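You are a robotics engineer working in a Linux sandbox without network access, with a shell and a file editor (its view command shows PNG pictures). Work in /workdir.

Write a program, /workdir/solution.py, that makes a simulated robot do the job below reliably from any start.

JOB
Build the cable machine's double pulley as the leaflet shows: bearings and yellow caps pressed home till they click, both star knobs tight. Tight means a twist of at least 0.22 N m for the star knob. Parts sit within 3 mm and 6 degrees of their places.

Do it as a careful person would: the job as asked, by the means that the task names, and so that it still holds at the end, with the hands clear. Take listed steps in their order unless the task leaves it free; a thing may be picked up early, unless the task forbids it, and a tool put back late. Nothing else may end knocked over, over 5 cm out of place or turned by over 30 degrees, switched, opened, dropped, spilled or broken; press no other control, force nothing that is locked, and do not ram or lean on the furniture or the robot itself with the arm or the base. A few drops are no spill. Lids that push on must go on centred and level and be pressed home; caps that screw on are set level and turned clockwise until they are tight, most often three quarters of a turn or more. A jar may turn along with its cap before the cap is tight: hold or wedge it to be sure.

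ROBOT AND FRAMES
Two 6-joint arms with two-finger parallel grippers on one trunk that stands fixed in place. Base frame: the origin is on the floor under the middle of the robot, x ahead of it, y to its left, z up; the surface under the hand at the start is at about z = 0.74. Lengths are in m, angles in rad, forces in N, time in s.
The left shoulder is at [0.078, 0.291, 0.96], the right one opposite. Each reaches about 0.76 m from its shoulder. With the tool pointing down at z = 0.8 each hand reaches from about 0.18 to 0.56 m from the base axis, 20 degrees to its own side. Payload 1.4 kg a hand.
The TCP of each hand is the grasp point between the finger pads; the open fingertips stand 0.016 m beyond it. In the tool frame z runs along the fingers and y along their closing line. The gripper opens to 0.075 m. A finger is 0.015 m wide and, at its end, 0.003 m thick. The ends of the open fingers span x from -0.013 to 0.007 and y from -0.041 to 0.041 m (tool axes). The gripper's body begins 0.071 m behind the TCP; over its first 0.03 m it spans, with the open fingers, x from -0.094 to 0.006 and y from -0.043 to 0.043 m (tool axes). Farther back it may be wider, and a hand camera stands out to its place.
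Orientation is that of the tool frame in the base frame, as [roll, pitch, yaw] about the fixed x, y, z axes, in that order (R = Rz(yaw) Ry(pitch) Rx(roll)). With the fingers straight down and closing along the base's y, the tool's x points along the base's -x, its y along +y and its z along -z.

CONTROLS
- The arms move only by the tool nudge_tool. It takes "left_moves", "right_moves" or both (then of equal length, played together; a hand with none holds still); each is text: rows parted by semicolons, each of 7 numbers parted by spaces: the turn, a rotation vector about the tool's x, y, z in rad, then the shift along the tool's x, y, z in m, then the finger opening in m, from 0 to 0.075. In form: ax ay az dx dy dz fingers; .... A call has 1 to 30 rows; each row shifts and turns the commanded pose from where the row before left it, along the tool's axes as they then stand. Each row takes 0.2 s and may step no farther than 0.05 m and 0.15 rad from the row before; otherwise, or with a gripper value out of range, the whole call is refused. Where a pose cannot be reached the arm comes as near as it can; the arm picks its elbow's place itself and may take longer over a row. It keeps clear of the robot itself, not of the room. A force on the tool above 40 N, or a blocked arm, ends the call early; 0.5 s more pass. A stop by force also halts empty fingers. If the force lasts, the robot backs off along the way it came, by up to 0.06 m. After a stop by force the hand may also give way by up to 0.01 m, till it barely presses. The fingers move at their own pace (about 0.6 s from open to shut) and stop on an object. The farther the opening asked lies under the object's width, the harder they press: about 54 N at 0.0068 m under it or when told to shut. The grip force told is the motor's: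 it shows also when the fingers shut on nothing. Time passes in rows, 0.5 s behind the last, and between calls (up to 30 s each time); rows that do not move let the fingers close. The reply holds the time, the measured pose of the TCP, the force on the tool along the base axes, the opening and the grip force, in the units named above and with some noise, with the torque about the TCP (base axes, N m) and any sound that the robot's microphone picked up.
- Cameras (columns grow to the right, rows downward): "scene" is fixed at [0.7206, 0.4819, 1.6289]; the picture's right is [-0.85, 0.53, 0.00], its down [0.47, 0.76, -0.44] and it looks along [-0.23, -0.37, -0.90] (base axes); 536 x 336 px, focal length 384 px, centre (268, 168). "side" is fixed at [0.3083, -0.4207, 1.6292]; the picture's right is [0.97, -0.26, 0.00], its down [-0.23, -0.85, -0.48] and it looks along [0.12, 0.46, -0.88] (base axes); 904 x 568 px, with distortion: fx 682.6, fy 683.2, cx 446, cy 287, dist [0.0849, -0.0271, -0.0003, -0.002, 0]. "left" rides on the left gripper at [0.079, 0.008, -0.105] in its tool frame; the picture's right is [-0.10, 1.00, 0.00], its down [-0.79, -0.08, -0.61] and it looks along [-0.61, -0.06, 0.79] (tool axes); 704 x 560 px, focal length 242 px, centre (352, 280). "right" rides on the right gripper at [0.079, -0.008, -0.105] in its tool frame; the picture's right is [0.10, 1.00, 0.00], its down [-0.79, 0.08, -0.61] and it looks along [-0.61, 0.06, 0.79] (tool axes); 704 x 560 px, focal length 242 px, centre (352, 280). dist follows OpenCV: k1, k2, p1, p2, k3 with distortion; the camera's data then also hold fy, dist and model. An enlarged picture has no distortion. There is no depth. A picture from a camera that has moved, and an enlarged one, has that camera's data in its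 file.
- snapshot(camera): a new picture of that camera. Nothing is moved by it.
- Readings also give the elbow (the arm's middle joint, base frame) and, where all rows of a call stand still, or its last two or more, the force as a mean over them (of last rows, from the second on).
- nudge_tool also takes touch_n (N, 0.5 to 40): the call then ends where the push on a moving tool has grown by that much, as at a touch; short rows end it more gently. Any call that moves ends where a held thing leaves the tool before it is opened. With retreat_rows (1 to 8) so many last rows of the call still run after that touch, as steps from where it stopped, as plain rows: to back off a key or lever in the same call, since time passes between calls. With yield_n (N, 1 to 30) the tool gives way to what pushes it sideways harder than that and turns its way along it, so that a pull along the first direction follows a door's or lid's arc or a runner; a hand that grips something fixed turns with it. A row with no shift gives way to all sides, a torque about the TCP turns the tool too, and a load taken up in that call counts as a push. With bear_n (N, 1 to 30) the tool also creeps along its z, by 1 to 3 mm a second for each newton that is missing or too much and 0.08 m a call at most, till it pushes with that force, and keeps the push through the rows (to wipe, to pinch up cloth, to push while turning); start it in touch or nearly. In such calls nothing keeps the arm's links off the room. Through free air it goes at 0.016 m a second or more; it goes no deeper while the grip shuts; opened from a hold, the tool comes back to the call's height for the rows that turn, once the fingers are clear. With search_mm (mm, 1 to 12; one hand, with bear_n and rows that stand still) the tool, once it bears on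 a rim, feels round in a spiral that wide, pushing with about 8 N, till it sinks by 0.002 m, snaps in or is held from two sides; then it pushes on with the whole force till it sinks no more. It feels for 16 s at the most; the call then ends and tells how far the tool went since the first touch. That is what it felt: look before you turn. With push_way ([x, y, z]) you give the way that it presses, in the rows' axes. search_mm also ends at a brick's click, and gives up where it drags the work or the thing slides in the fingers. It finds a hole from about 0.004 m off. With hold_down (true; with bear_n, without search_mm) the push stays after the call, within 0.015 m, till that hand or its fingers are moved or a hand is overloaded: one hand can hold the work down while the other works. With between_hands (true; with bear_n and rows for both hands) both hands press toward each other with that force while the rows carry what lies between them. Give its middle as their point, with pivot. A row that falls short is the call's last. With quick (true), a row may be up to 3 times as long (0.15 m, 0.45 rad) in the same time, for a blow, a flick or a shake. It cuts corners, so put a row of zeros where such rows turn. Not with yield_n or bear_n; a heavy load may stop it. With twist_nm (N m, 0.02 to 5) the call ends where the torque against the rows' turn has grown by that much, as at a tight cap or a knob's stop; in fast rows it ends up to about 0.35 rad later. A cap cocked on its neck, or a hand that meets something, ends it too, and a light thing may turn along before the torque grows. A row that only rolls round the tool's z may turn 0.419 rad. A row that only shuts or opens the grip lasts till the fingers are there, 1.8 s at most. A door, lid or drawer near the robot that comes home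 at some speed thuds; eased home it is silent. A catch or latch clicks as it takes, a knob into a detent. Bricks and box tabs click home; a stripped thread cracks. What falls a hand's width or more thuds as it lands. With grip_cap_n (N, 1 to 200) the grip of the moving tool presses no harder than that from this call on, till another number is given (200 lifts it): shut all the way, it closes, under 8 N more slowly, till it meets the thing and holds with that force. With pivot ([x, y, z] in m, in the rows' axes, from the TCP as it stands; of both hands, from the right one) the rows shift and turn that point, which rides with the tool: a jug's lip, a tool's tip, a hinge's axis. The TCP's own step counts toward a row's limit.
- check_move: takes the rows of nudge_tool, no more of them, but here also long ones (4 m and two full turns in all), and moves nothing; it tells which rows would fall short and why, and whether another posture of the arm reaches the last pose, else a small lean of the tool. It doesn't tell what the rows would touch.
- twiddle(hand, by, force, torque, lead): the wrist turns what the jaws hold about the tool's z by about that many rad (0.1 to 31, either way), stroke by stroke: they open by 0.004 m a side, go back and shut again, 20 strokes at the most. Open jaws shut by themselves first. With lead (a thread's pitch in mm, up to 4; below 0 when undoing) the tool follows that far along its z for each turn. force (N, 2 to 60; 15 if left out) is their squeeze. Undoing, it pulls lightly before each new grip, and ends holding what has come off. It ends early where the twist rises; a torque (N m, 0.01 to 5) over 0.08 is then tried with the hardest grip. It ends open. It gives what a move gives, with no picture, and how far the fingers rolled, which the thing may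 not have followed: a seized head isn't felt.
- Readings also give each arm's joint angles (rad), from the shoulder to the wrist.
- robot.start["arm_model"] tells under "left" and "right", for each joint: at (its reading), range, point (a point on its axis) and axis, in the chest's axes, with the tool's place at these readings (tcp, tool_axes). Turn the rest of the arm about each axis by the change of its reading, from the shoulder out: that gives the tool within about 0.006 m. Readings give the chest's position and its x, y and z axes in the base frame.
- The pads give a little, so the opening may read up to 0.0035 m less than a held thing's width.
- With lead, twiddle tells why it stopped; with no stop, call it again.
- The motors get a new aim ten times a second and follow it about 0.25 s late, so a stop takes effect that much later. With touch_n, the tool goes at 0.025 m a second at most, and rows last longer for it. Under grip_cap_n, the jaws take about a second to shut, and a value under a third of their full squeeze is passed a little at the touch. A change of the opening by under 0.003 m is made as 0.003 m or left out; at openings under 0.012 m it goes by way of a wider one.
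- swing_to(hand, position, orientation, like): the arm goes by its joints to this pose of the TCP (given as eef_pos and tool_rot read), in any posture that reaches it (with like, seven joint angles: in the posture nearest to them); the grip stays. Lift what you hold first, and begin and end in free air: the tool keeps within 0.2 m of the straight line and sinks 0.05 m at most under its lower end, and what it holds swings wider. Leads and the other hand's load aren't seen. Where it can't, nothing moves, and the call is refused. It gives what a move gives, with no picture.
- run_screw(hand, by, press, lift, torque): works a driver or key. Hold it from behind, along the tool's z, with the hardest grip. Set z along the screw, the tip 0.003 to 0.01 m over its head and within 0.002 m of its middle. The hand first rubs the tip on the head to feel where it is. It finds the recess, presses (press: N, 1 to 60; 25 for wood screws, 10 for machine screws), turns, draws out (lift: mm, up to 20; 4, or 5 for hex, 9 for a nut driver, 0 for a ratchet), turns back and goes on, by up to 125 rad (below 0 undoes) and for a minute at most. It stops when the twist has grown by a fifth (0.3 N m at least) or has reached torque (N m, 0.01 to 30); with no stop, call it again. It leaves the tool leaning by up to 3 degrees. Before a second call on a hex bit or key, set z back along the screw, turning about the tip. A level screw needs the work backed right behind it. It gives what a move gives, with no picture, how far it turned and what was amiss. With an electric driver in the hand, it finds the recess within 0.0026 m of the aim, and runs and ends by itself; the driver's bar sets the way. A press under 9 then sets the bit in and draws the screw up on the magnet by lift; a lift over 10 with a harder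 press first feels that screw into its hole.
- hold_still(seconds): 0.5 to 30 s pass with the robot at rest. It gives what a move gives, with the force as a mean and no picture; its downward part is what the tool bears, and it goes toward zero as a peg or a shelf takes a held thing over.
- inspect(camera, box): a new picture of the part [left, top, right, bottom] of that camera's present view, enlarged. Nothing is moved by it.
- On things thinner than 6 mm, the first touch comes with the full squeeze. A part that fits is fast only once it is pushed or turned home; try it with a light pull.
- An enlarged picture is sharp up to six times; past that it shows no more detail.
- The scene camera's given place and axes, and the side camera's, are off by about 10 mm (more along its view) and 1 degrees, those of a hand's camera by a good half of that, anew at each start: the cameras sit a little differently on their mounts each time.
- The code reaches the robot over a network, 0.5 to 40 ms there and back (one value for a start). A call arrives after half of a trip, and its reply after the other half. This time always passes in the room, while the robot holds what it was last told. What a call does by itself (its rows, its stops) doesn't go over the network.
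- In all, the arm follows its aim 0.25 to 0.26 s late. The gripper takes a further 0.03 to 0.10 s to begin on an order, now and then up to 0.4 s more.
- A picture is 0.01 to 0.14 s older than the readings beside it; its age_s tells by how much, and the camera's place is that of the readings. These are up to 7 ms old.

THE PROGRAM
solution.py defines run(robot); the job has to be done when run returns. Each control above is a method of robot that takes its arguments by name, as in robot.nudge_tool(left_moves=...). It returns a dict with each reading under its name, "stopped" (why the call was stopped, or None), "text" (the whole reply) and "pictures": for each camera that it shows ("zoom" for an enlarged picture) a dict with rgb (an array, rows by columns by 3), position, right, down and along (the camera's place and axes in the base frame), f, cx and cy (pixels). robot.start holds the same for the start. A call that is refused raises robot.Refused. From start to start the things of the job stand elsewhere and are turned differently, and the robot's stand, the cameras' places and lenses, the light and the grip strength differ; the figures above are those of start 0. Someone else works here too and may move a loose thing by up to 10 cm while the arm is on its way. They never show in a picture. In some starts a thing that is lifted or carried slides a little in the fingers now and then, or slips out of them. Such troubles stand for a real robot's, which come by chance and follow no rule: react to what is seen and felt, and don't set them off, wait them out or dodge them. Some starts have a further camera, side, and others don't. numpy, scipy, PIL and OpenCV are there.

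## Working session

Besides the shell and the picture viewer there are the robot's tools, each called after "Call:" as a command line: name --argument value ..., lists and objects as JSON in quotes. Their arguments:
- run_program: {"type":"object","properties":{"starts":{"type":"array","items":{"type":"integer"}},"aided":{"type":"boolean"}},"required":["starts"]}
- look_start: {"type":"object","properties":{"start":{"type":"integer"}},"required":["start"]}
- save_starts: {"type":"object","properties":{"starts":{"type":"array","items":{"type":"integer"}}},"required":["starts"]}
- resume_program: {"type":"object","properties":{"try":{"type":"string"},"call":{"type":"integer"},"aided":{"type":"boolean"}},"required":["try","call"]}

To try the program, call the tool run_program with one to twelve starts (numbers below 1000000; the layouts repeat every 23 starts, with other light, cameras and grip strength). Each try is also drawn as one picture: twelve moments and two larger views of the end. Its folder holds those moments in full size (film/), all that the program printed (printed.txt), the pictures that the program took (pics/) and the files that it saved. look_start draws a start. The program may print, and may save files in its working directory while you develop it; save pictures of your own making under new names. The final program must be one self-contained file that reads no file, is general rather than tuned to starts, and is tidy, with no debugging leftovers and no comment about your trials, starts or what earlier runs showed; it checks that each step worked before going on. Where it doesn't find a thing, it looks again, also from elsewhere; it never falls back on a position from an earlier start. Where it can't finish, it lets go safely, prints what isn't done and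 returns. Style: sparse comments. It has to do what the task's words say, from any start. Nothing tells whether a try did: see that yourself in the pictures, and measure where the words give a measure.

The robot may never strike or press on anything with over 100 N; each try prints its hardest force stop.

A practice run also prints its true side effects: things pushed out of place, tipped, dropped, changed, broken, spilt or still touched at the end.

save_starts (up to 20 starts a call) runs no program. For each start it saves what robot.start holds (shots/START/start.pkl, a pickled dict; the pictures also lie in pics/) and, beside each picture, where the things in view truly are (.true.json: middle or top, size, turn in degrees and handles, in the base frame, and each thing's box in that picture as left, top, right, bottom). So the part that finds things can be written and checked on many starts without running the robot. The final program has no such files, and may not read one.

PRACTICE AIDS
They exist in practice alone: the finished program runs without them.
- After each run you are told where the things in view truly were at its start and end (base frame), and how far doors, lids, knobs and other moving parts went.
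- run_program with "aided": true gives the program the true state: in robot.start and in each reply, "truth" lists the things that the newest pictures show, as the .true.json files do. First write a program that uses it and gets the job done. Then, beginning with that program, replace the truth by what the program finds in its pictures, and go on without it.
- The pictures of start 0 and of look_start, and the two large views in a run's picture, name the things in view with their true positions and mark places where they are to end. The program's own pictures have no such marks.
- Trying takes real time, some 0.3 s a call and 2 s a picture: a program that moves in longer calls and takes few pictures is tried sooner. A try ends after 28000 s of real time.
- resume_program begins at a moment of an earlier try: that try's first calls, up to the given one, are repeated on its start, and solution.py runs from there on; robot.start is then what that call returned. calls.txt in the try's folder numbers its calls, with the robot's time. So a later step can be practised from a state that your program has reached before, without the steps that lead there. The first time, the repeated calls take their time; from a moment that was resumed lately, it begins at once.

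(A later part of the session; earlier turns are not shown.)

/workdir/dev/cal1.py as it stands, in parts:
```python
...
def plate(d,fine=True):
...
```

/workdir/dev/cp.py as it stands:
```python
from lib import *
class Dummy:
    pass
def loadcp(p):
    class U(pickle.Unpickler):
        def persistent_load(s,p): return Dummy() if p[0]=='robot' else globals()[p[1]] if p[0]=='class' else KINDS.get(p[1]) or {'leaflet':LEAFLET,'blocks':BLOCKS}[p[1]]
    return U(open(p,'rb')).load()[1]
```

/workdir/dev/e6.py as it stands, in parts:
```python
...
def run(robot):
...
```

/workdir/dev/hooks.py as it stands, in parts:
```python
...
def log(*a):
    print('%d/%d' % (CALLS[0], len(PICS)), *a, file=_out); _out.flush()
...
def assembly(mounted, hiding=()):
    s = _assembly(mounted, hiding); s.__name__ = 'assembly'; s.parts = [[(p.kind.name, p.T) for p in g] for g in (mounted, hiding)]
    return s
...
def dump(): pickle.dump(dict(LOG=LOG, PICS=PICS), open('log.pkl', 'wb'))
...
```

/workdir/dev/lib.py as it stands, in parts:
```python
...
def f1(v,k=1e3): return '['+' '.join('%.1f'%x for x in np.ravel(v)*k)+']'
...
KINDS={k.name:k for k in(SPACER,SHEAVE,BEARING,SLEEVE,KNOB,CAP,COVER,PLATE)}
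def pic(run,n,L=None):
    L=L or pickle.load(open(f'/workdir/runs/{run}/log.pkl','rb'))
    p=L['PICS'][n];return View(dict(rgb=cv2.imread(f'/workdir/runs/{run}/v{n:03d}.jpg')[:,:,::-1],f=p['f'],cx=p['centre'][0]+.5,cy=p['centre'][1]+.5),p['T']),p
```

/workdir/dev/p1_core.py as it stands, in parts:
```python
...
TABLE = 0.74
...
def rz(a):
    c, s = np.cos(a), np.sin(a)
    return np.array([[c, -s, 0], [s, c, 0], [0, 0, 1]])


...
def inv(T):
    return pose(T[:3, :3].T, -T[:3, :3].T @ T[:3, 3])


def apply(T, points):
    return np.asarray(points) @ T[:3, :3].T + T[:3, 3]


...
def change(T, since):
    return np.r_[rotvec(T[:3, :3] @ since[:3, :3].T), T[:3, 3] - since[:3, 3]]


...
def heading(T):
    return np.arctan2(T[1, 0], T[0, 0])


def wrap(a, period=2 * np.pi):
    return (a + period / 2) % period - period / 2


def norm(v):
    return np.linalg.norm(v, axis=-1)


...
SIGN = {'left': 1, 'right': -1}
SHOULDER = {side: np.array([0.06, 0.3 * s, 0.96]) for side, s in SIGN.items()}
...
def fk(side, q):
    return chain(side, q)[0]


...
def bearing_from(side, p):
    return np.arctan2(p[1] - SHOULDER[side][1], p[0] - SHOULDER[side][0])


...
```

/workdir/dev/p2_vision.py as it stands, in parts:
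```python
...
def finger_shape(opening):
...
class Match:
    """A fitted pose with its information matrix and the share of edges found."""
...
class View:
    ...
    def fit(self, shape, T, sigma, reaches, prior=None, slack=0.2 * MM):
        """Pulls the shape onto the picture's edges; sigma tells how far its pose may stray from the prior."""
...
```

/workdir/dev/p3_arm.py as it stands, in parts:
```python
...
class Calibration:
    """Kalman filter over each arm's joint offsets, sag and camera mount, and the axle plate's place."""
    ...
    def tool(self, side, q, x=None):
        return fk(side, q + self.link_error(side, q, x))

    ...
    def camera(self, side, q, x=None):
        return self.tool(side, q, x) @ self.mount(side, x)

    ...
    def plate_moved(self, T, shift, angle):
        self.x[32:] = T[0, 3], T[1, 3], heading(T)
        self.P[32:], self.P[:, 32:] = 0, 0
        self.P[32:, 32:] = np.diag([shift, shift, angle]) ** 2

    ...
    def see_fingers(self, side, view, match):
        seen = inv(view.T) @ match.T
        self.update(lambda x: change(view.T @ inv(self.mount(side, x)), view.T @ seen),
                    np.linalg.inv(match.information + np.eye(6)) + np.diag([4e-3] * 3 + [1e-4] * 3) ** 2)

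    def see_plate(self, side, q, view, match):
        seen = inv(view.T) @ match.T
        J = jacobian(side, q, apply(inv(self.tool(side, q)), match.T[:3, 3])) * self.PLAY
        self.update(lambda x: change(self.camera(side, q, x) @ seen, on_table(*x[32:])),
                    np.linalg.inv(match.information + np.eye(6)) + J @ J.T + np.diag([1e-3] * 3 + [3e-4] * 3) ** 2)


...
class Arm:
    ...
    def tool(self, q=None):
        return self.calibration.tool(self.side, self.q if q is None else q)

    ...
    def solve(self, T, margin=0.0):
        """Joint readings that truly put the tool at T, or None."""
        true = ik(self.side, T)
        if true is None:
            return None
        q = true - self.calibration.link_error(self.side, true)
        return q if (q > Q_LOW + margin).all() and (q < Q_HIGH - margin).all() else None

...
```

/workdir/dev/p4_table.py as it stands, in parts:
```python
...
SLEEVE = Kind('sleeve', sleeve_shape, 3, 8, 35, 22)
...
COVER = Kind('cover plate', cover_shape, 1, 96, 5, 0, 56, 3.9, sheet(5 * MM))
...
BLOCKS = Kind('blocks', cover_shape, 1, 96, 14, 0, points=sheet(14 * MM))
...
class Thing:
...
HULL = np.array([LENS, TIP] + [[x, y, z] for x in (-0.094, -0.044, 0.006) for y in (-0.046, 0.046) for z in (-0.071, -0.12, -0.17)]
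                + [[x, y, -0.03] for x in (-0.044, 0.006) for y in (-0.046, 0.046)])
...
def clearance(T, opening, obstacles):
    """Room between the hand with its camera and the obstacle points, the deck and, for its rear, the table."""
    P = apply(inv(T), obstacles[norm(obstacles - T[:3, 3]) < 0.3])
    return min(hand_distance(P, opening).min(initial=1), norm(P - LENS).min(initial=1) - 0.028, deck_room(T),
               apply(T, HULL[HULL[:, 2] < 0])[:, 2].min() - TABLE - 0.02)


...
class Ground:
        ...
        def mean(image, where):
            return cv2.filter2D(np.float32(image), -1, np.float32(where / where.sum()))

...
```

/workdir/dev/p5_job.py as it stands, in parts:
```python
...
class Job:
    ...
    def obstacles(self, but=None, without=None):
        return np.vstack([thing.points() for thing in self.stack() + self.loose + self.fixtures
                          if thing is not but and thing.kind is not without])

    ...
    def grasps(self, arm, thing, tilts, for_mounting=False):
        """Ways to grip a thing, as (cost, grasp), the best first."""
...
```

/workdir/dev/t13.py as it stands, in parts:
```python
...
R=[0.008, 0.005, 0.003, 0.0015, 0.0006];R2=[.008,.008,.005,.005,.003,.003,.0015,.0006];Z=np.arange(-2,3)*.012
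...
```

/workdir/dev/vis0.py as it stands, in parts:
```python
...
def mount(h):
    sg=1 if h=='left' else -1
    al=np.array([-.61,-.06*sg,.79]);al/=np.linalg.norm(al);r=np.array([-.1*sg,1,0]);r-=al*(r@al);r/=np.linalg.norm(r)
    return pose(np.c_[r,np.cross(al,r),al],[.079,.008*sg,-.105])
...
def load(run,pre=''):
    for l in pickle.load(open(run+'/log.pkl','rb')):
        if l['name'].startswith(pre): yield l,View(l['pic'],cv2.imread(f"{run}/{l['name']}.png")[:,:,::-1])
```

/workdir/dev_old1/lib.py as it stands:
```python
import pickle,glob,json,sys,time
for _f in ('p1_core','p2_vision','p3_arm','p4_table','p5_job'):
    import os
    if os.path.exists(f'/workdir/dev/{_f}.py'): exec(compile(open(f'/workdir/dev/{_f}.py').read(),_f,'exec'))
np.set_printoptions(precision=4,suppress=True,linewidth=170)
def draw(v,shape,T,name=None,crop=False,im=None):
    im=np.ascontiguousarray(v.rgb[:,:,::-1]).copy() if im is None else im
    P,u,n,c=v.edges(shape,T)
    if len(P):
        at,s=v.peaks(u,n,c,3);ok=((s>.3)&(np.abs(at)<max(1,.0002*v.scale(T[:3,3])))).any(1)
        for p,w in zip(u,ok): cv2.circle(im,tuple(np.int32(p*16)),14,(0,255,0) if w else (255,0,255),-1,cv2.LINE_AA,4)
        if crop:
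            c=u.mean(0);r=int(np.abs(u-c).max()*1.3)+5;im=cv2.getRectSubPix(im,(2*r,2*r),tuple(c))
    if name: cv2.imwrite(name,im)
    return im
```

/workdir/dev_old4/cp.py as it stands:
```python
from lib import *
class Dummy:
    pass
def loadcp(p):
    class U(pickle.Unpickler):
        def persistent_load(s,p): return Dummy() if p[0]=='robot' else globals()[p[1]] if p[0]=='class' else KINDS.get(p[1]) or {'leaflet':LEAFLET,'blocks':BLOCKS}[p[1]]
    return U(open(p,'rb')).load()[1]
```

```bash
cd /workdir/dev; cat > t16.py <<'E'
from cp import *
for path,kind in(('023_start44/cp0491',SLEEVE),('023_start37/cp0538',COVER)):
    job=loadcp(f'/workdir/runs/{path}.pkl')
    th=[t for t in job.loose if t.kind is kind][0]
    print(kind.name,f1(th.T[:3,3]),np.degrees(heading(th.T)))
    for arm in job.arms:
        for tilt in(36,43,48,51,54,58,62,66,70):
            g=job.grasps(arm,th,np.radians([tilt]))
            if g:
                c,gr=g[0];q=arm.solve(gr.tool());ob=job.obstacles(th,BLOCKS if kind is COVER else None)
                print(arm.side,tilt,'n',len(g),'cost %.2f yaw %.0f'%(c,np.degrees(wrap(gr.yaw+heading(th.T)))),q.round(2),'room %.1f'%(1e3*clearance(gr.tool(),gr.gape,ob)),'body %.1f'%(1e3*(apply(gr.tool(),HULL[HULL[:,2]<0])[:,2].min()-TABLE)))
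E
python3 t16.py
```

```text
sleeve [695.1 14.1 740.0] 0.0
left 51 n 1 cost 2.60 yaw -15 [0.42 1.44 0.49 0.37 1.74 0.11] room 9.9 body 41.3
left 54 n 1 cost 2.58 yaw -15 [0.43 1.36 0.69 0.2  1.75 0.1 ] room 6.2 body 33.5
left 58 n 2 cost 2.61 yaw -15 [0.43 1.3  0.86 0.01 1.76 0.09] room 3.0 body 23.2
right 54 n 1 cost 2.18 yaw 30 [ 0.49  1.46  0.47  0.2   1.48 -0.03] room 13.5 body 33.5
right 58 n 2 cost 2.97 yaw 30 [ 0.48  1.36  0.73 -0.03  1.48 -0.02] room 3.2 body 23.2
cover plate [665.6 -0.2 754.0] -90.14036466018453
left 51 n 1 cost 2.74 yaw -0 [0.54 1.37 0.65 0.37 1.97 0.34] room 14.3 body 34.3
left 54 n 1 cost 3.32 yaw -0 [0.55 1.32 0.79 0.22 1.99 0.33] room 6.5 body 26.5
right 51 n 1 cost 2.74 yaw -0 [0.52 1.37 0.65 0.39 1.96 0.41] room 14.3 body 34.3
right 54 n 1 cost 3.31 yaw -0 [0.52 1.32 0.8  0.24 1.98 0.39] room 6.5 body 26.5
```

```bash
cd /workdir; ls shots | tr '\n' ' '; ls runs/023_start44 | grep -v "^v\|^cp"; python3 - <<'E'
import json,glob,pickle
for s in (21,44):
  for f in glob.glob(f'/workdir/shots/{s}/pics/*scene.true.json'):
    d=json.load(open(f))
    for t in (d if isinstance(d,list) else d.get('things',d)):
        print(s,t['name'],t.get('centre'),t.get('yaw'))
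L=pickle.load(open('/workdir/runs/023_start44/log.pkl','rb'))
print([(i,L['PICS'][i]['side']) for i in range(100,111)])
E
grep -n "^[0-9/]* thing\|PUT\|down" runs/023_start44/out.txt | cut -c1-150 | head -30
```

```text
0 1 10 11 2 3 4 5 6 7 8 9 calls.txt
film.png
log.pkl
out.txt
printed.txt
solution.py
[(100, 'right'), (101, 'right'), (102, 'left'), (103, 'right'), (104, 'right'), (105, 'scene'), (106, 'left'), (107, 'right'), (108, 'left'), (109, 'right'), (110, 'right')]
58:66/15 PUT axle plate [440.0 0.0 740.0] -1.5707963267948968
59:70/15 down [437.0 2.1 741.7] w 7.5
63:77/17 thing spacer q 0.97 n 95 [0.1 -0.2 -0.0 2.1 -8.3 -0.5] [398.1 206.3 739.5]
64:79/18 thing spacer q 0.98 n 96 [1.0 1.0 0.2 -0.1 -1.2 0.2] [398.0 205.1 739.7]
85:106/25 thing spacer q 0.98 n 96 [0.9 -0.2 0.1 4.6 -11.8 -1.1] [420.0 304.4 738.9]
86:108/26 thing spacer q 0.98 n 95 [2.2 1.3 0.9 0.4 -1.7 0.4] [420.4 302.7 739.3]
106:134/32 thing sheave q 0.86 n 131 [1.9 0.7 34.9 -2.3 -9.1 -2.7] [487.1 324.7 737.3]
107:136/33 thing sheave q 0.83 n 126 [3.2 0.0 -3.1 0.7 -0.6 -0.1] [487.8 324.1 737.2]
129:168/40 thing sheave q 0.87 n 132 [1.2 0.1 38.5 -4.0 -10.2 -2.7] [477.3 228.8 737.3]
130:170/41 thing sheave q 0.83 n 125 [1.5 -1.1 -1.9 0.8 -0.3 0.4] [478.1 228.5 737.7]
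151:206/47 thing bearing q 0.96 n 127 [-1.2 -0.8 -0.0 -2.5 -3.3 0.7] [365.9 47.9 740.7]
152:208/48 thing bearing q 0.97 n 128 [-1.0 -0.9 0.3 -0.7 -2.2 -0.0] [365.1 45.8 740.7]
179:255/56 thing bearing q 0.98 n 130 [-0.8 -2.6 -1.2 -14.8 -11.6 -1.4] [596.8 -71.4 738.6]
180:257/57 thing bearing q 0.96 n 127 [-0.1 -0.7 0.4 -1.7 1.5 -0.5] [595.1 -69.9 738.0]
185:266/57 PUT bearing [465.0 -150.0 740.0] 0.0
186:270/57 down [463.7 -150.8 739.0] w 28.6
188:276/58 thing bearing q 0.95 n 125 [-0.1 -0.1 -8.7 -0.4 0.1 -1.6] [463.3 -150.7 738.4]
189:278/59 thing bearing q 0.97 n 128 [0.3 -0.3 0.1 -0.4 0.6 -0.3] [462.8 -150.1 738.2]
216:320/67 thing spacer q 0.98 n 96 [1.5 0.1 -61.1 -5.8 -21.7 -1.9] [688.1 243.7 738.1]
218:323/68 thing spacer q 0.99 n 96 [1.4 1.4 8.7 0.8 -2.2 -1.1] [688.9 241.5 737.0]
219:325/69 thing spacer q 0.98 n 95 [1.3 1.2 1.5 -0.2 -1.2 -0.3] [688.7 240.3 736.7]
224:334/69 PUT spacer [490.0 275.0 740.0] 0.0
225:338/69 down [487.8 275.5 739.2] w 17.7
227:344/70 thing spacer q 0.98 n 95 [0.4 -0.1 -0.3 -1.6 1.3 -1.5] [486.2 276.8 738.5]
228:346/71 thing spacer q 0.97 n 94 [1.9 1.4 1.4 0.3 -0.4 0.2] [486.5 276.4 738.8]
247:372/78 thing spacer q 0.97 n 95 [1.4 -0.2 -64.9 -4.2 -36.1 2.4] [716.8 373.0 742.4]
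249:375/79 thing spacer q 1.00 n 98 [2.1 0.3 -8.4 3.8 2.8 -1.2] [720.5 375.8 741.2]
250:377/80 thing spacer q 1.00 n 98 [2.8 -0.4 -3.2 1.9 -0.2 1.3] [722.4 375.6 742.5]
254:381/80 PUT spacer [490.0 325.0 740.0] -0.3490658503988658
255:385/80 down [492.1 322.6 740.9] w 17.7
```

Call:
save_starts --starts '[12,13,14,15,16,17,18,19,20,21,22,44,37]'

```text
shots/12: start.pkl, pics/000_scene.true.json, pics/000_right.true.json, pics/000_left.true.json, pics/000_side.true.json
shots/13: start.pkl, pics/000_scene.true.json, pics/000_right.true.json, pics/000_left.true.json, pics/000_side.true.json
shots/14: start.pkl, pics/000_scene.true.json, pics/000_right.true.json, pics/000_left.true.json, pics/000_side.true.json
shots/15: start.pkl, pics/000_scene.true.json, pics/000_right.true.json, pics/000_left.true.json, pics/000_side.true.json
shots/16: start.pkl, pics/000_scene.true.json, pics/000_right.true.json, pics/000_left.true.json, pics/000_side.true.json
shots/17: start.pkl, pics/000_scene.true.json, pics/000_right.true.json, pics/000_left.true.json, pics/000_side.true.json
shots/18: start.pkl, pics/000_scene.true.json, pics/000_right.true.json, pics/000_left.true.json, pics/000_side.true.json
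shots/19: start.pkl, pics/000_scene.true.json, pics/000_right.true.json, pics/000_left.true.json, pics/000_side.true.json
shots/20: start.pkl, pics/000_scene.true.json, pics/000_right.true.json, pics/000_left.true.json, pics/000_side.true.json
shots/21: start.pkl, pics/000_scene.true.json, pics/000_right.true.json, pics/000_left.true.json, pics/000_side.true.json
shots/22: start.pkl, pics/000_scene.true.json, pics/000_right.true.json, pics/000_left.true.json, pics/000_side.true.json
shots/44: start.pkl, pics/000_scene.true.json, pics/000_right.true.json, pics/000_left.true.json, pics/000_side.true.json
shots/37: start.pkl, pics/000_scene.true.json, pics/000_right.true.json, pics/000_left.true.json, pics/000_side.true.json
```

```bash
cd /workdir/dev; cat > st9.py <<'E'
from cp import *
import re
def truth(l):
    out=[]
    for f in glob.glob(f'/workdir/shots/{l}/pics/*.true.json'):
        d=json.load(open(f))
        for t in (d if isinstance(d,list) else d.get('things',d)):
            if 'centre' in t and not any(norm(np.array(t['centre'][:2])-o[1][:2])<.004 for o in out): out.append((t['name'],np.array(t['centre'])))
    return out
if __name__=='__main__':
  for l in (21,44): print([(n[-6:],(c[:2]*1e3).round().tolist()) for n,c in truth(l)])
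  for r in sorted(glob.glob('/workdir/runs/02[123]_start*')):
    s=int(r.split('start')[1]);T=truth(s%23);L=pickle.load(open(r+'/log.pkl','rb'));E={'left':[],'right':[]}
    for line in open(r+'/out.txt'):
        m=re.match(r'\d+/(\d+) thing (.*) q (\S+) n \d+ \[.*\] \[(.*)\]',line)
        if m and float(m[3])>.8:
            p=np.array(m[4].split(),float)/1e3;side=L['PICS'][int(m[1])-1]['side']
            c=[c for n,c in T if m[2].split()[0] in n and norm(c[:2]-p[:2])<.045]
            if c:
                c=min(c,key=lambda c:norm(c[:2]-p[:2]));R=rz(bearing_from(side,c));E[side].append([norm((c-SHOULDER[side])[:2]),*(R.T@(p-c))[:2]])
    job=loadcp(sorted(glob.glob(r+'/cp*.pkl'))[-1])
    print(r[14:],end=' ')
    for side in E:
        e=np.array(E[side])
        if len(e): print('|',side[0],'n%2d rad %5.1f sd %.1f max %4.1f az %5.1f'%(len(e),e[:,1].mean()*1e3,e[:,1].std()*1e3,np.abs(e[:,1]).max()*1e3,(e[:,2]/e[:,0]).mean()*1e3),'q0 %5.1f'%(1e3*job.calibration.x[job.calibration.block[side][0]]),end=' ')
    print()
E
python3 st9.py
```

```text
[(' plate', [494.0, 70.0]), ('spacer', [391.0, 219.0]), ('spacer', [681.0, 267.0]), ('sheave', [476.0, 340.0]), ('spacer', [709.0, 405.0]), ('spacer', [411.0, 317.0]), ('sheave', [469.0, 245.0]), ('sleeve', [679.0, 26.0]), ('sleeve', [363.0, -5.0]), ('sleeve', [427.0, -195.0]), (' plate', [602.0, 83.0]), ('earing', [597.0, -45.0]), ('r knob', [282.0, -32.0]), ('earing', [363.0, 62.0]), ('r knob', [491.0, -233.0]), ('st cap', [560.0, -166.0])]
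[(' plate', [494.0, 70.0]), ('spacer', [391.0, 219.0]), ('spacer', [681.0, 267.0]), ('sheave', [476.0, 340.0]), ('spacer', [709.0, 405.0]), ('spacer', [411.0, 317.0]), ('sheave', [469.0, 245.0]), ('sleeve', [679.0, 26.0]), ('sleeve', [363.0, -5.0]), ('sleeve', [427.0, -195.0]), (' plate', [602.0, 83.0]), ('earing', [597.0, -45.0]), ('r knob', [282.0, -32.0]), ('earing', [363.0, 62.0]), ('r knob', [491.0, -233.0]), ('st cap', [560.0, -166.0])]
021_start24 | l n18 rad   2.7 sd 1.4 max  4.9 az -10.2 q0  23.7 | r n 8 rad  -6.5 sd 1.9 max  9.2 az -14.8 q0 -27.5 
021_start32 | l n22 rad  -4.9 sd 1.1 max  8.0 az  -4.1 q0   4.2 | r n 8 rad   7.0 sd 0.9 max  8.1 az  -6.4 q0   3.1 
021_start54 | l n12 rad  -8.5 sd 0.7 max  9.8 az   1.5 q0  -2.0 | r n14 rad  -5.6 sd 1.4 max  7.0 az   2.3 q0  -1.1 
021_start56 | l n14 rad  -7.1 sd 2.3 max 10.9 az   8.5 q0  -1.4 | r n11 rad  -0.7 sd 6.4 max 12.9 az  -6.5 q0  -1.7 
022_start12 | l n19 rad -18.5 sd 2.5 max 21.9 az  -7.1 q0  -2.3 | r n 8 rad -10.7 sd 1.2 max 13.1 az  17.2 q0  27.3 
022_start13 | l n13 rad   4.2 sd 1.0 max  5.8 az -11.7 q0  19.8 | r n 9 rad  -6.0 sd 2.1 max  9.0 az -13.5 q0 -18.1 
022_start14 | l n18 rad  17.0 sd 1.3 max 19.2 az  16.2 q0  -1.8 | r n 6 rad  21.2 sd 4.1 max 24.3 az -14.2 q0  11.5 
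022_start15 | l n 9 rad   4.3 sd 1.0 max  6.1 az  -6.5 q0   9.4 | r n13 rad  -2.7 sd 1.0 max  4.5 az -24.8 q0 -22.6 
022_start16 | l n11 rad   2.7 sd 2.3 max  6.3 az -24.1 q0  39.6 | r n11 rad  -9.3 sd 3.5 max 12.7 az -14.4 q0 -31.6 
022_start17 | l n14 rad  -4.7 sd 1.1 max  6.1 az  14.7 q0  -1.5 | r n12 rad   0.6 sd 1.2 max  2.8 az  10.5 q0   0.5 
022_start18 | l n15 rad  -3.6 sd 0.8 max  4.6 az  15.6 q0  -0.7 | r n10 rad   2.8 sd 0.5 max  3.6 az   9.0 q0  17.4 Traceback (most recent call last):
  File "/workdir/dev/st9.py", line 21, in <module>
    job=loadcp(sorted(glob.glob(r+'/cp*.pkl'))[-1])
               ~~~~~~~~~~~~~~~~~~~~~~~~~~~~~~~^^^^
IndexError: list index out of range
```

```bash
cd /workdir/dev; sed -i "s/    s=int(r.split('start')\[1\]);/    if not glob.glob(r+'\/cp*.pkl'): continue\n    s=int(r.split('start')[1]);/" st9.py; python3 st9.py | tail -n +14
```

```text
022_start20 | l n20 rad   0.9 sd 6.3 max 27.5 az   3.0 q0   0.7 | r n 6 rad  -3.2 sd 0.6 max  3.9 az -17.4 q0  14.4 
022_start21 | l n21 rad  11.6 sd 2.1 max 14.1 az -16.0 q0   9.1 | r n 7 rad  -5.8 sd 1.3 max  8.0 az -41.4 q0 -35.6 
023_start35 | l n14 rad -18.4 sd 4.9 max 23.1 az   1.2 q0  -2.2 | r n13 rad  -7.0 sd 0.9 max  8.7 az  22.2 q0  31.0 
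023_start36 | l n12 rad   5.6 sd 1.2 max  7.6 az   9.0 q0   6.0 | r n10 rad  -3.3 sd 2.2 max  6.3 az -24.2 q0 -25.5 
023_start37 | l n20 rad  14.3 sd 4.3 max 18.9 az  11.6 q0   1.7 | r n12 rad  17.7 sd 4.4 max 25.0 az  -8.0 q0  24.0 
023_start42 | l n19 rad  -7.5 sd 2.8 max 10.9 az   9.5 q0 -27.9 | r n 9 rad  -0.2 sd 1.0 max  1.6 az   4.6 q0   4.5 
023_start44 | l n20 rad   9.3 sd 2.0 max 11.8 az -38.8 q0  28.1 | r n 6 rad -11.4 sd 3.3 max 15.3 az -41.8 q0 -38.5 
023_start45 | l n18 rad  11.4 sd 1.9 max 13.8 az -14.1 q0   4.5 | r n 7 rad  -3.8 sd 0.4 max  4.5 az -48.5 q0 -31.5 
```

```bash
cd /workdir/dev; cat > st10.py <<'E'
from st9 import *
for l in list(range(23))+[37,44]:
    s=pickle.load(open(f'/workdir/shots/{l}/start.pkl','rb'));T=truth(l)
    m=s['arm_model']
    far=sorted([(round(min(norm((c-SHOULDER[k])[:2]) for k in SIGN)*1e3),n.split()[-1] if 'plate' not in n else n.split()[0]) for n,c in T])[::-1][:3]
    print(l,s['chest position'],[round(c[2],4) for n,c in T if n=='axle spacer'][:1],np.round(s['chest axes'],3)[0],far)
print(m['left'])
E
python3 st10.py
```

```text
0 [0.0001, -0.0, 0.96] [np.float64(0.744)] [1. 0. 0.] [(623, 'cover'), (607, 'spacer'), (565, 'bearing')]
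1 [0.0002, 0.0, 0.96] [np.float64(0.744)] [1. 0. 0.] [(630, 'cover'), (610, 'sleeve'), (554, 'sleeve')]
2 [-0.0, -0.0001, 0.96] [np.float64(0.744)] [1. 0. 0.] [(629, 'cap'), (625, 'cover'), (589, 'bearing')]
3 [-0.0001, -0.0, 0.9601] [np.float64(0.744)] [1. 0. 0.] [(652, 'sheave'), (610, 'sleeve'), (608, 'spacer')]
4 [0.0001, 0.0001, 0.9602] [np.float64(0.744)] [1. 0. 0.] [(698, 'sleeve'), (629, 'spacer'), (602, 'bearing')]
5 [0.0002, 0.0001, 0.9599] [np.float64(0.744)] [1. 0. 0.] [(594, 'sleeve'), (563, 'sleeve'), (559, 'spacer')]
6 [-0.0002, 0.0002, 0.96] [np.float64(0.744)] [1. 0. 0.] [(646, 'knob'), (623, 'sleeve'), (616, 'cover')]
7 [0.0002, 0.0, 0.9599] [np.float64(0.744)] [1. 0. 0.] [(688, 'sheave'), (640, 'cover'), (609, 'spacer')]
8 [0.0002, 0.0001, 0.9599] [np.float64(0.744)] [1. 0. 0.] [(642, 'spacer'), (624, 'cover'), (569, 'sleeve')]
9 [-0.0, 0.0, 0.96] [np.float64(0.744)] [1. 0. 0.] [(615, 'cap'), (599, 'sleeve'), (588, 'knob')]
10 [0.0001, 0.0002, 0.9598] [np.float64(0.744)] [1. 0. 0.] [(645, 'spacer'), (636, 'sleeve'), (627, 'knob')]
11 [0.0002, -0.0, 0.9599] [np.float64(0.744)] [1. 0. 0.] [(656, 'spacer'), (641, 'sleeve'), (587, 'sheave')]
12 [0.0, 0.0001, 0.9601] [np.float64(0.744)] [1. 0. 0.] [(664, 'sleeve'), (632, 'cover'), (628, 'sleeve')]
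13 [0.0, 0.0001, 0.9599] [np.float64(0.744)] [1. 0. 0.] [(622, 'cover'), (596, 'knob'), (582, 'sheave')]
14 [-0.0001, 0.0001, 0.9601] [np.float64(0.744)] [1. 0. 0.] [(664, 'cover'), (592, 'bearing'), (577, 'spacer')]
15 [-0.0, 0.0001, 0.9597] [np.float64(0.744)] [1. 0. 0.] [(629, 'bearing'), (616, 'cover'), (562, 'cap')]
16 [-0.0001, 0.0001, 0.9601] [np.float64(0.744)] [1. 0. 0.] [(658, 'sleeve'), (634, 'spacer'), (615, 'cover')]
17 [0.0001, 0.0001, 0.96] [np.float64(0.744)] [1. 0. 0.] [(671, 'spacer'), (609, 'knob'), (608, 'cover')]
18 [0.0001, 0.0001, 0.9601] [np.float64(0.744)] [1. 0. 0.] [(674, 'cover'), (628, 'spacer'), (614, 'spacer')]
19 [0.0, 0.0, 0.9601] [np.float64(0.744)] [1. 0. 0.] [(632, 'sleeve'), (571, 'cover'), (557, 'spacer')]
20 [0.0, 0.0001, 0.9601] [np.float64(0.744)] [1. 0. 0.] [(660, 'sleeve'), (624, 'spacer'), (621, 'bearing')]
21 [0.0, 0.0001, 0.9599] [np.float64(0.744)] [1. 0. 0.] [(677, 'sleeve'), (657, 'spacer'), (622, 'spacer')]
22 [0.0002, -0.0, 0.9599] [np.float64(0.744)] [1. 0. 0.] [(645, 'cover'), (606, 'spacer'), (592, 'knob')]
37 [-0.0, 0.0001, 0.96] [np.float64(0.744)] [1. 0. 0.] [(664, 'cover'), (592, 'bearing'), (577, 'spacer')]
44 [0.0, 0.0, 0.9599] [np.float64(0.744)] [1. 0. 0.] [(677, 'sleeve'), (657, 'spacer'), (622, 'spacer')]
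{'at': [-0.70092, 0.08412, 0.0, 1.74341, 1.3172, 1.58965, -0.68818], 'range': [[-2.58309, 3.01942], [-1.53589, 2.05949], [0.0, 0.0], [0.03491, 3.05433], [-1.53589, 1.53589], [0.03491, 3.10669], [-2.05949, 2.05949]], 'point': [[0.06, 0.3, -0.0409], [0.0753, 0.3129, 0.0], [0.0753, 0.3129, 0.0], [0.0923, 0.3272, 0.2631], [0.285, 0.4898, 0.2589], [0.315, 0.5152, 0.1847], [0.2843, 0.4901, 0.1496]], 'axis': [[0.0, 0.0, -1.0], [-0.6449, 0.7643, 0.0], [0.0, 0.0, 0.0], [-0.6449, 0.7643, 0.0], [-0.6449, 0.7643, 0.0], [0.7643, 0.6449, -0.0033], [0.0146, -0.0122, 0.9998]], 'slides': [False, False, False, False, False, False, False], 'tcp': [0.2384, 0.4912, 0.0192], 'tool_axes': [[-0.9998, -0.0128, 0.0145], [-0.0126, 0.9998, 0.0124], [-0.0146, 0.0122, -0.9998]]}
```

```bash
cd /workdir/dev; cat > rp1.py <<'E'
# collects the sightings of a run for replaying the calibration
import sys;sys.argv=[sys.argv[0]]+sys.argv[1:]
from st9 import *
def collect(run):
    r='/workdir/runs/'+run;L=pickle.load(open(r+'/log.pkl','rb'));ev=[];T=truth(int(run.split('start')[1])%23)
    def q_at(p): return [e['q'] for e in L['LOG'] if e['side']==p['side'] and e['call']<=p['call']][-1]
    def refit(n,name):
        v,p=pic(run,n,L);fs=[f for f in p['fits'] if f['shape']==name];f=fs[-1] if name=='shape' else max(fs,key=lambda f:f['quality']*np.sqrt(f['count']))
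        v.T=f['cam'];v.hand=f['hand'];v.screens=[(T,KINDS[k].solids) for T,k in f['screens'] if k]
        w=[e['w'] for e in L['LOG'] if e['side']==p['side'] and e['call']<=p['call']][-1]
        shape=assembly(*[[Thing(KINDS[n],T) for n,T in g] for g in f['parts']]) if name=='assembly' else finger_shape(w)
        m=v.fit(shape,f['T'],f['sigma'],[.0006 if name=='assembly' else .0005]);m.T=f['T'];m.quality=f['quality']
        return p['side'],q_at(p),v.T,m.T,m.information,m.quality,w
    for n,p in enumerate(L['PICS']):
        if p['fits'] and p['fits'][0]['shape']=='shape' and p['fits'][0]['hand'] is None and p['fits'][0]['quality']>.7: ev.append((p['call'],0,'fingers',refit(n,'shape')))
    heavy=False
    for i,line in enumerate(open(r+'/out.txt')):
        m=re.match(r'(\d+)/(\d+) (.*)',line)
        if not m: continue
        c,n,t=int(m[1]),int(m[2])-1,m[3]
        if t.startswith('THREAD cover'): heavy=True
        if t.startswith('sunk') or t.startswith('FAILED'): heavy=False
        if t.startswith('plate '): ev.append((c,i,'plate',refit(n,'assembly')+(heavy,)))
        elif t.startswith('sunk'): ev.append((c,i,'sunk',0))
        elif t.startswith('PUT axle'): ev.append((c,i,'carried',0))
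        elif t.startswith('  twist'): ev.append((c,i,'twist',0))
        elif t.startswith('thing'):
            m=re.match(r'thing (.*) q (\S+) n \d+ \[.*\] \[(.*)\]',t)
            if float(m[2])>.8:
                P=np.array(m[3].split(),float)/1e3;p=L['PICS'][n];cs=[c for k,c in T if m[1].split()[0] in k and norm(c[:2]-P[:2])<.045]
                if cs: ev.append((c,i,'thing',(p['side'],q_at(p),apply(inv(p['T']),P),min(cs,key=lambda c:norm(c[:2]-P[:2])))))
    ev.sort(key=lambda e:e[:2]);pickle.dump(ev,open(f'/tmp/ev_{run}.pkl','wb'))
for r in sorted(glob.glob('/workdir/runs/02[123]_start*')):
    if glob.glob(r+'/cp*.pkl'): collect(r.split('/')[-1])
E
time python3 rp1.py
cat > rp2.py <<'E'
from lib import *
class V: 
    def __init__(s,T): s.T=T
def keep(self,T,shift,angle):
    self.x[32:] = T[0, 3], T[1, 3], heading(T); self.P[32:, 32:] += np.diag([shift, shift, angle]) ** 2
old=Calibration.plate_moved
def replay(ev):
    C=Calibration();last={};count=Counter();E={'left':[],'right':[]};prev=None;T=None;pt=None;D=[];inn=[]
    for c,i,kind,d in ev:
        if kind=='fingers':
            side,q,cam,M,I,qu,w=d;mt=C.mount(side);C.see_fingers(side,V(mt),Match(mt@inv(cam)@M,I))
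        elif kind=='plate':
            side,q,cam,M,I,qu,w,heavy=d;now=C.camera(side,q)
            if qu<.4: continue
            T=now@inv(cam)@M;doubt=.05 if count[side]==0 else .02 if count[side]<4 else 0;count[side]+=1
            mv=change(T,C.plate())
            if norm(mv[3:5])>.004+doubt or abs(mv[2])>.025+doubt: C.plate_moved(T,.03,.1)
            elif not doubt and prev=='plate' and qu>.65 and not heavy: inn.append(mv)
            if qu>.65 and not heavy and np.abs(q-last.get(side,9)).max()>.06:
                last[side]=q;C.see_plate(side,q,V(now),Match(T,I));T=C.camera(side,q)@inv(cam)@M
        elif kind=='sunk' and prev!='sunk': C.plate_moved(T,.002,.02)
        elif kind=='twist' and prev!='twist': C.plate_moved(T,.003,.03)
        elif kind=='carried': C.plate_moved(T,.03,.1)
        elif kind=='thing':
            side,q,P,tr=d;p=apply(C.camera(side,q),P);R=rz(bearing_from(side,tr));E[side].append([norm((tr-SHOULDER[side])[:2]),*(R.T@(p-tr))[:2]])
            if prev=='thing' and pt[0]==side and norm(pt[1]-tr)<1e-6: D.append([E[side][-1][0],*(R.T@(p-pt[2]))])
            pt=side,tr,p
        prev=kind
    return C,E,np.array(D),np.array(inn)
def report(verbose=True):
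    A=[];DD=[];II=[]
    for f in sorted(glob.glob('/tmp/ev_*.pkl')):
        C,E,D,inn=replay(pickle.load(open(f,'rb')));DD.append(D);II.append(inn)
        if verbose: print(f[8:-4],end=' ')
        for side in E:
            e=np.array(E[side]);A.append(e)
            if verbose: print('|',side[0],'rad %5.1f sd %.1f az %5.1f'%(e[:,1].mean()*1e3,e[:,1].std()*1e3,(e[:,2]/e[:,0]).mean()*1e3),'q0 %5.1f'%(1e3*C.x[C.block[side][0]]),end=' ')
        if verbose: print()
    A=np.vstack(A);DD=np.vstack(DD);II=np.vstack(II);rms=lambda a:f1(np.sqrt((a**2).mean(0)))
    print('rms',rms(A[:,1:]),'consecutive near',rms(DD[DD[:,0]<.58,1:]),'far',rms(DD[DD[:,0]>.58,1:]),'innov',rms(II))
if __name__=='__main__':
    report(False);Calibration.plate_moved=keep;report()
E
time python3 rp2.py
```

```text
rms [9.9 10.0] consecutive near [0.7 1.0 0.8] far [1.3 1.4 1.4] innov [1.8 3.5 2.8 0.8 0.8 0.7]
021_start24 | l rad   1.8 sd 1.4 az -10.0 q0  24.2 | r rad  -6.5 sd 2.0 az -11.9 q0 -25.2 
021_start32 | l rad  -5.6 sd 1.2 az  -0.6 q0   0.1 | r rad   7.0 sd 1.0 az  -5.9 q0   2.4 
021_start54 | l rad  -8.6 sd 0.6 az   2.3 q0  -5.7 | r rad  -5.0 sd 1.3 az   3.1 q0  -0.1 
021_start56 | l rad  -7.1 sd 2.3 az  16.8 q0 -17.2 | r rad   1.8 sd 6.6 az  -5.6 q0   0.2 
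022_start12 | l rad -17.1 sd 2.9 az  -4.1 q0 -17.9 | r rad  -4.2 sd 0.5 az  16.5 q0  29.1 
022_start13 | l rad   3.6 sd 1.2 az  -9.6 q0  15.6 | r rad  -4.9 sd 1.8 az -12.0 q0 -18.4 
022_start14 | l rad  17.1 sd 1.5 az  17.4 q0  -4.7 | r rad  21.9 sd 4.5 az -13.6 q0  12.5 
022_start15 | l rad   4.4 sd 1.0 az  -7.0 q0   7.2 | r rad  -3.0 sd 1.2 az -25.1 q0 -24.0 
022_start16 | l rad   9.6 sd 2.2 az -18.5 q0  36.1 | r rad  -8.9 sd 3.8 az -25.9 q0 -44.5 
022_start17 | l rad  -4.8 sd 1.1 az  14.3 q0  -2.7 | r rad   0.6 sd 1.2 az  10.5 q0   0.9 
022_start18 | l rad  -3.8 sd 0.9 az  17.3 q0  -6.2 | r rad   3.8 sd 0.6 az   9.6 q0  17.2 
022_start20 | l rad  -0.1 sd 6.3 az   4.9 q0  -3.9 | r rad  -1.8 sd 1.0 az -15.1 q0  17.7 
022_start21 | l rad  11.1 sd 2.5 az -26.2 q0  21.4 | r rad -13.7 sd 1.0 az -41.6 q0 -36.7 
023_start35 | l rad -18.0 sd 5.0 az  11.8 q0 -23.6 | r rad  -4.7 sd 0.8 az  25.4 q0  35.3 
023_start36 | l rad   5.7 sd 1.3 az  12.8 q0  11.8 | r rad  -5.5 sd 2.2 az -20.3 q0 -23.1 
023_start37 | l rad  14.1 sd 4.4 az  13.5 q0  -4.9 | r rad  18.6 sd 4.6 az  -9.2 q0  19.1 
023_start42 | l rad  -8.4 sd 3.0 az  11.4 q0 -30.3 | r rad   0.0 sd 0.9 az   6.8 q0   8.6 
023_start44 | l rad   9.4 sd 2.1 az -39.2 q0  29.0 | r rad -11.6 sd 3.4 az -41.9 q0 -38.6 
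023_start45 | l rad  10.7 sd 1.7 az -20.2 q0  14.8 | r rad  -8.0 sd 1.1 az -41.0 q0 -25.3 
rms [9.9 11.1] consecutive near [0.7 1.0 0.8] far [1.2 1.4 1.3] innov [1.9 3.8 2.8 0.8 0.8 0.7]
real	0m44.721s
user	0m37.305s
sys	0m7.409s

real	0m46.589s
user	0m46.765s
sys	0m0.024s
```

```bash
cd /workdir/dev; cat > rp3.py <<'E'
from rp2 import *
for f in sorted(glob.glob('/tmp/ev_*.pkl')):
    ev=pickle.load(open(f,'rb'));C,E,D,inn=replay(ev)
    for side in SIGN:
        rows=[]
        for c,i,k,d in ev:
            if k=='thing' and d[0]==side:
                _,q,P,tr=d;err=apply(C.camera(side,q),P)-tr;R=rz(bearing_from(side,tr))
                rows.append(np.r_[R.T@(C.tool(side,q)[:3,3]-err-fk(side,q)[:3,3]),R.T@err])
        m=np.median(rows,0)
        print(f[8:-4],side[0],'true-read',f1(m[:3]).ljust(20),'belief err',f1(m[3:5]).ljust(14),f1(C.x[C.block[side]][:10]))
E
python3 rp3.py
```

```text
021_start24 l true-read [-0.8 -1.4 5.2]      belief err [1.8 -5.7]     [24.6 -15.0 -5.7 -11.5 38.6 35.1 2.1 1.5 2.9 4.9]
021_start24 r true-read [-2.9 -5.5 8.1]      belief err [-7.2 -8.9]    [-27.4 3.0 -6.4 32.9 -4.0 9.0 0.8 2.4 1.6 2.6]
021_start32 l true-read [-1.3 0.4 1.9]       belief err [-4.6 -2.3]    [3.1 -2.3 -14.6 19.9 -1.4 1.5 1.7 2.7 2.7 3.7]
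021_start32 r true-read [-1.4 3.7 17.7]      belief err [6.6 -2.7]     [3.2 -17.3 1.8 -33.7 19.4 56.7 1.4 1.8 2.7 1.3]
021_start54 l true-read [-1.5 2.5 2.9]       belief err [-8.2 0.6]     [-2.1 6.2 -11.6 39.0 4.9 -31.7 1.0 1.2 2.5 4.2]
021_start54 r true-read [-2.1 -2.4 6.1]      belief err [-6.0 1.1]     [-1.4 -7.1 5.5 15.7 3.0 -5.6 0.8 1.5 3.4 2.5]
021_start56 l true-read [-1.5 -3.8 1.5]      belief err [-7.5 7.2]     [-4.2 10.7 3.9 30.4 -2.6 -44.2 -0.3 -0.5 1.6 7.0]
021_start56 r true-read [-2.3 -3.5 15.5]     belief err [-4.6 5.5]     [-0.4 -26.3 20.4 -3.9 -19.2 -20.0 2.0 1.5 2.9 6.0]
022_start12 l true-read [-3.5 0.9 -4.7]      belief err [-17.4 -1.3]   [-1.4 -0.7 -4.6 73.1 8.1 63.5 0.2 3.1 3.1 2.7]
022_start12 r true-read [-0.6 -1.3 15.0]     belief err [-11.2 10.5]   [26.9 -64.3 45.0 -8.7 28.3 -40.9 3.5 3.2 3.6 4.5]
022_start13 l true-read [-0.4 -0.7 5.5]      belief err [3.1 -4.6]     [19.4 -9.9 7.6 -21.9 20.4 -5.4 0.9 -0.6 4.8 4.4]
022_start13 r true-read [-5.0 -7.6 12.8]     belief err [-5.3 -5.3]    [-18.6 6.4 -3.9 32.6 29.2 12.2 0.4 1.2 2.7 3.3]
022_start14 l true-read [-0.8 -4.8 11.1]     belief err [16.6 7.4]     [-1.7 -6.4 -20.9 -52.1 14.8 23.7 1.2 1.8 1.9 5.0]
022_start14 r true-read [2.3 1.1 22.6]       belief err [23.9 -3.6]    [11.4 -14.6 -11.0 -87.7 16.7 -56.6 1.5 1.7 2.1 1.6]
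022_start15 l true-read [0.6 -1.3 6.2]       belief err [4.2 -1.5]     [9.3 -12.5 0.2 -26.2 2.0 7.4 1.4 1.4 1.7 4.1]
022_start15 r true-read [-1.7 -0.1 12.1]     belief err [-2.7 -9.8]    [-22.3 1.8 -0.4 8.8 11.9 35.2 0.4 0.8 3.2 1.7]
022_start16 l true-read [2.7 -7.4 9.3]       belief err [2.4 -12.3]    [39.3 -70.9 43.3 -64.4 13.8 7.6 5.1 -0.7 4.8 3.9]
022_start16 r true-read [-3.1 -4.7 -0.3]     belief err [-11.6 -12.5]  [-31.3 2.8 -9.5 50.0 -3.8 29.9 1.1 1.6 2.8 3.0]
022_start17 l true-read [-1.4 -1.6 5.0]      belief err [-4.7 8.4]     [-0.9 -6.8 -2.6 12.3 40.2 8.7 1.0 2.4 2.1 4.1]
022_start17 r true-read [-3.5 -1.9 9.4]      belief err [0.6 4.4]      [0.4 1.3 -11.5 11.1 -10.6 9.1 0.5 1.5 1.9 3.4]
022_start18 l true-read [-1.4 -1.6 1.8]      belief err [-4.2 6.8]     [0.1 4.7 0.0 15.2 26.7 -26.8 0.2 -0.1 3.2 8.2]
022_start18 r true-read [-1.1 1.6 11.8]      belief err [2.1 4.1]      [16.5 -15.3 1.3 -18.4 16.8 17.3 1.3 2.3 1.7 3.7]
022_start20 l true-read [-1.2 -0.6 3.4]      belief err [-0.4 0.1]     [0.5 -5.9 -14.6 4.6 -1.3 1.0 1.8 2.6 2.7 3.1]
022_start20 r true-read [2.0 -2.5 16.0]      belief err [-2.8 -6.4]    [14.2 -11.1 4.1 -12.7 62.6 -73.4 1.2 1.8 2.6 3.4]
022_start21 l true-read [-1.6 -0.5 9.7]      belief err [12.2 -7.1]    [7.3 -11.6 -8.2 -49.4 -22.7 9.3 1.1 3.2 1.5 4.4]
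022_start21 r true-read [-2.9 -3.9 0.2]      belief err [-5.4 -21.2]   [-35.7 55.4 -53.2 71.6 31.8 -27.2 -1.5 1.9 2.4 -0.4]
023_start35 l true-read [-3.1 -3.0 -5.3]     belief err [-18.9 6.2]    [-9.6 -7.9 4.1 71.7 6.9 59.1 0.6 2.4 2.0 2.4]
023_start35 r true-read [-0.3 -2.3 13.4]     belief err [-10.5 13.3]   [29.7 -55.2 41.2 -8.6 24.9 -46.2 3.2 2.2 2.9 6.7]
023_start36 l true-read [-0.6 -1.4 5.9]      belief err [5.3 2.8]      [5.5 6.0 -4.2 -17.8 19.4 -7.6 -0.2 -0.6 4.4 5.1]
023_start36 r true-read [-5.6 -8.1 13.2]     belief err [-2.6 -10.0]   [-25.5 17.3 -22.9 37.9 33.9 0.2 0.3 2.2 3.0 2.4]
023_start37 l true-read [0.1 -5.6 8.1]       belief err [15.2 6.4]     [2.1 -11.9 -15.4 -54.0 14.7 18.1 1.7 1.4 1.5 3.4]
023_start37 r true-read [5.7 7.6 18.1]       belief err [17.2 -3.9]    [22.9 -8.8 -13.3 -80.8 22.9 -52.0 2.0 -0.8 1.8 3.1]
023_start42 l true-read [-2.6 2.2 0.4]       belief err [-7.6 0.4]     [-26.0 21.3 -2.7 35.9 -38.3 -33.4 -0.3 -0.7 4.3 5.2]
023_start42 r true-read [-1.8 -0.0 16.2]     belief err [-1.8 2.1]     [4.4 -22.3 11.3 -8.8 6.9 25.8 1.9 1.4 3.3 3.9]
023_start44 l true-read [-1.2 0.9 9.7]       belief err [10.2 -16.3]   [27.9 -19.8 -4.3 -51.0 -22.9 13.2 1.6 3.5 2.3 4.0]
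023_start44 r true-read [-4.2 -4.8 -3.1]     belief err [-12.1 -23.2]  [-38.7 9.4 -1.9 53.9 28.6 -18.6 0.0 2.2 2.1 2.1]
023_start45 l true-read [-0.8 -1.3 7.1]      belief err [11.5 -7.2]    [4.6 -1.6 -16.4 -36.3 -19.9 58.6 0.7 1.8 2.9 3.1]
023_start45 r true-read [-1.9 -1.3 12.5]     belief err [-4.0 -25.0]   [-31.2 30.8 -28.8 37.1 57.0 8.0 -0.8 1.3 2.8 2.4]
```

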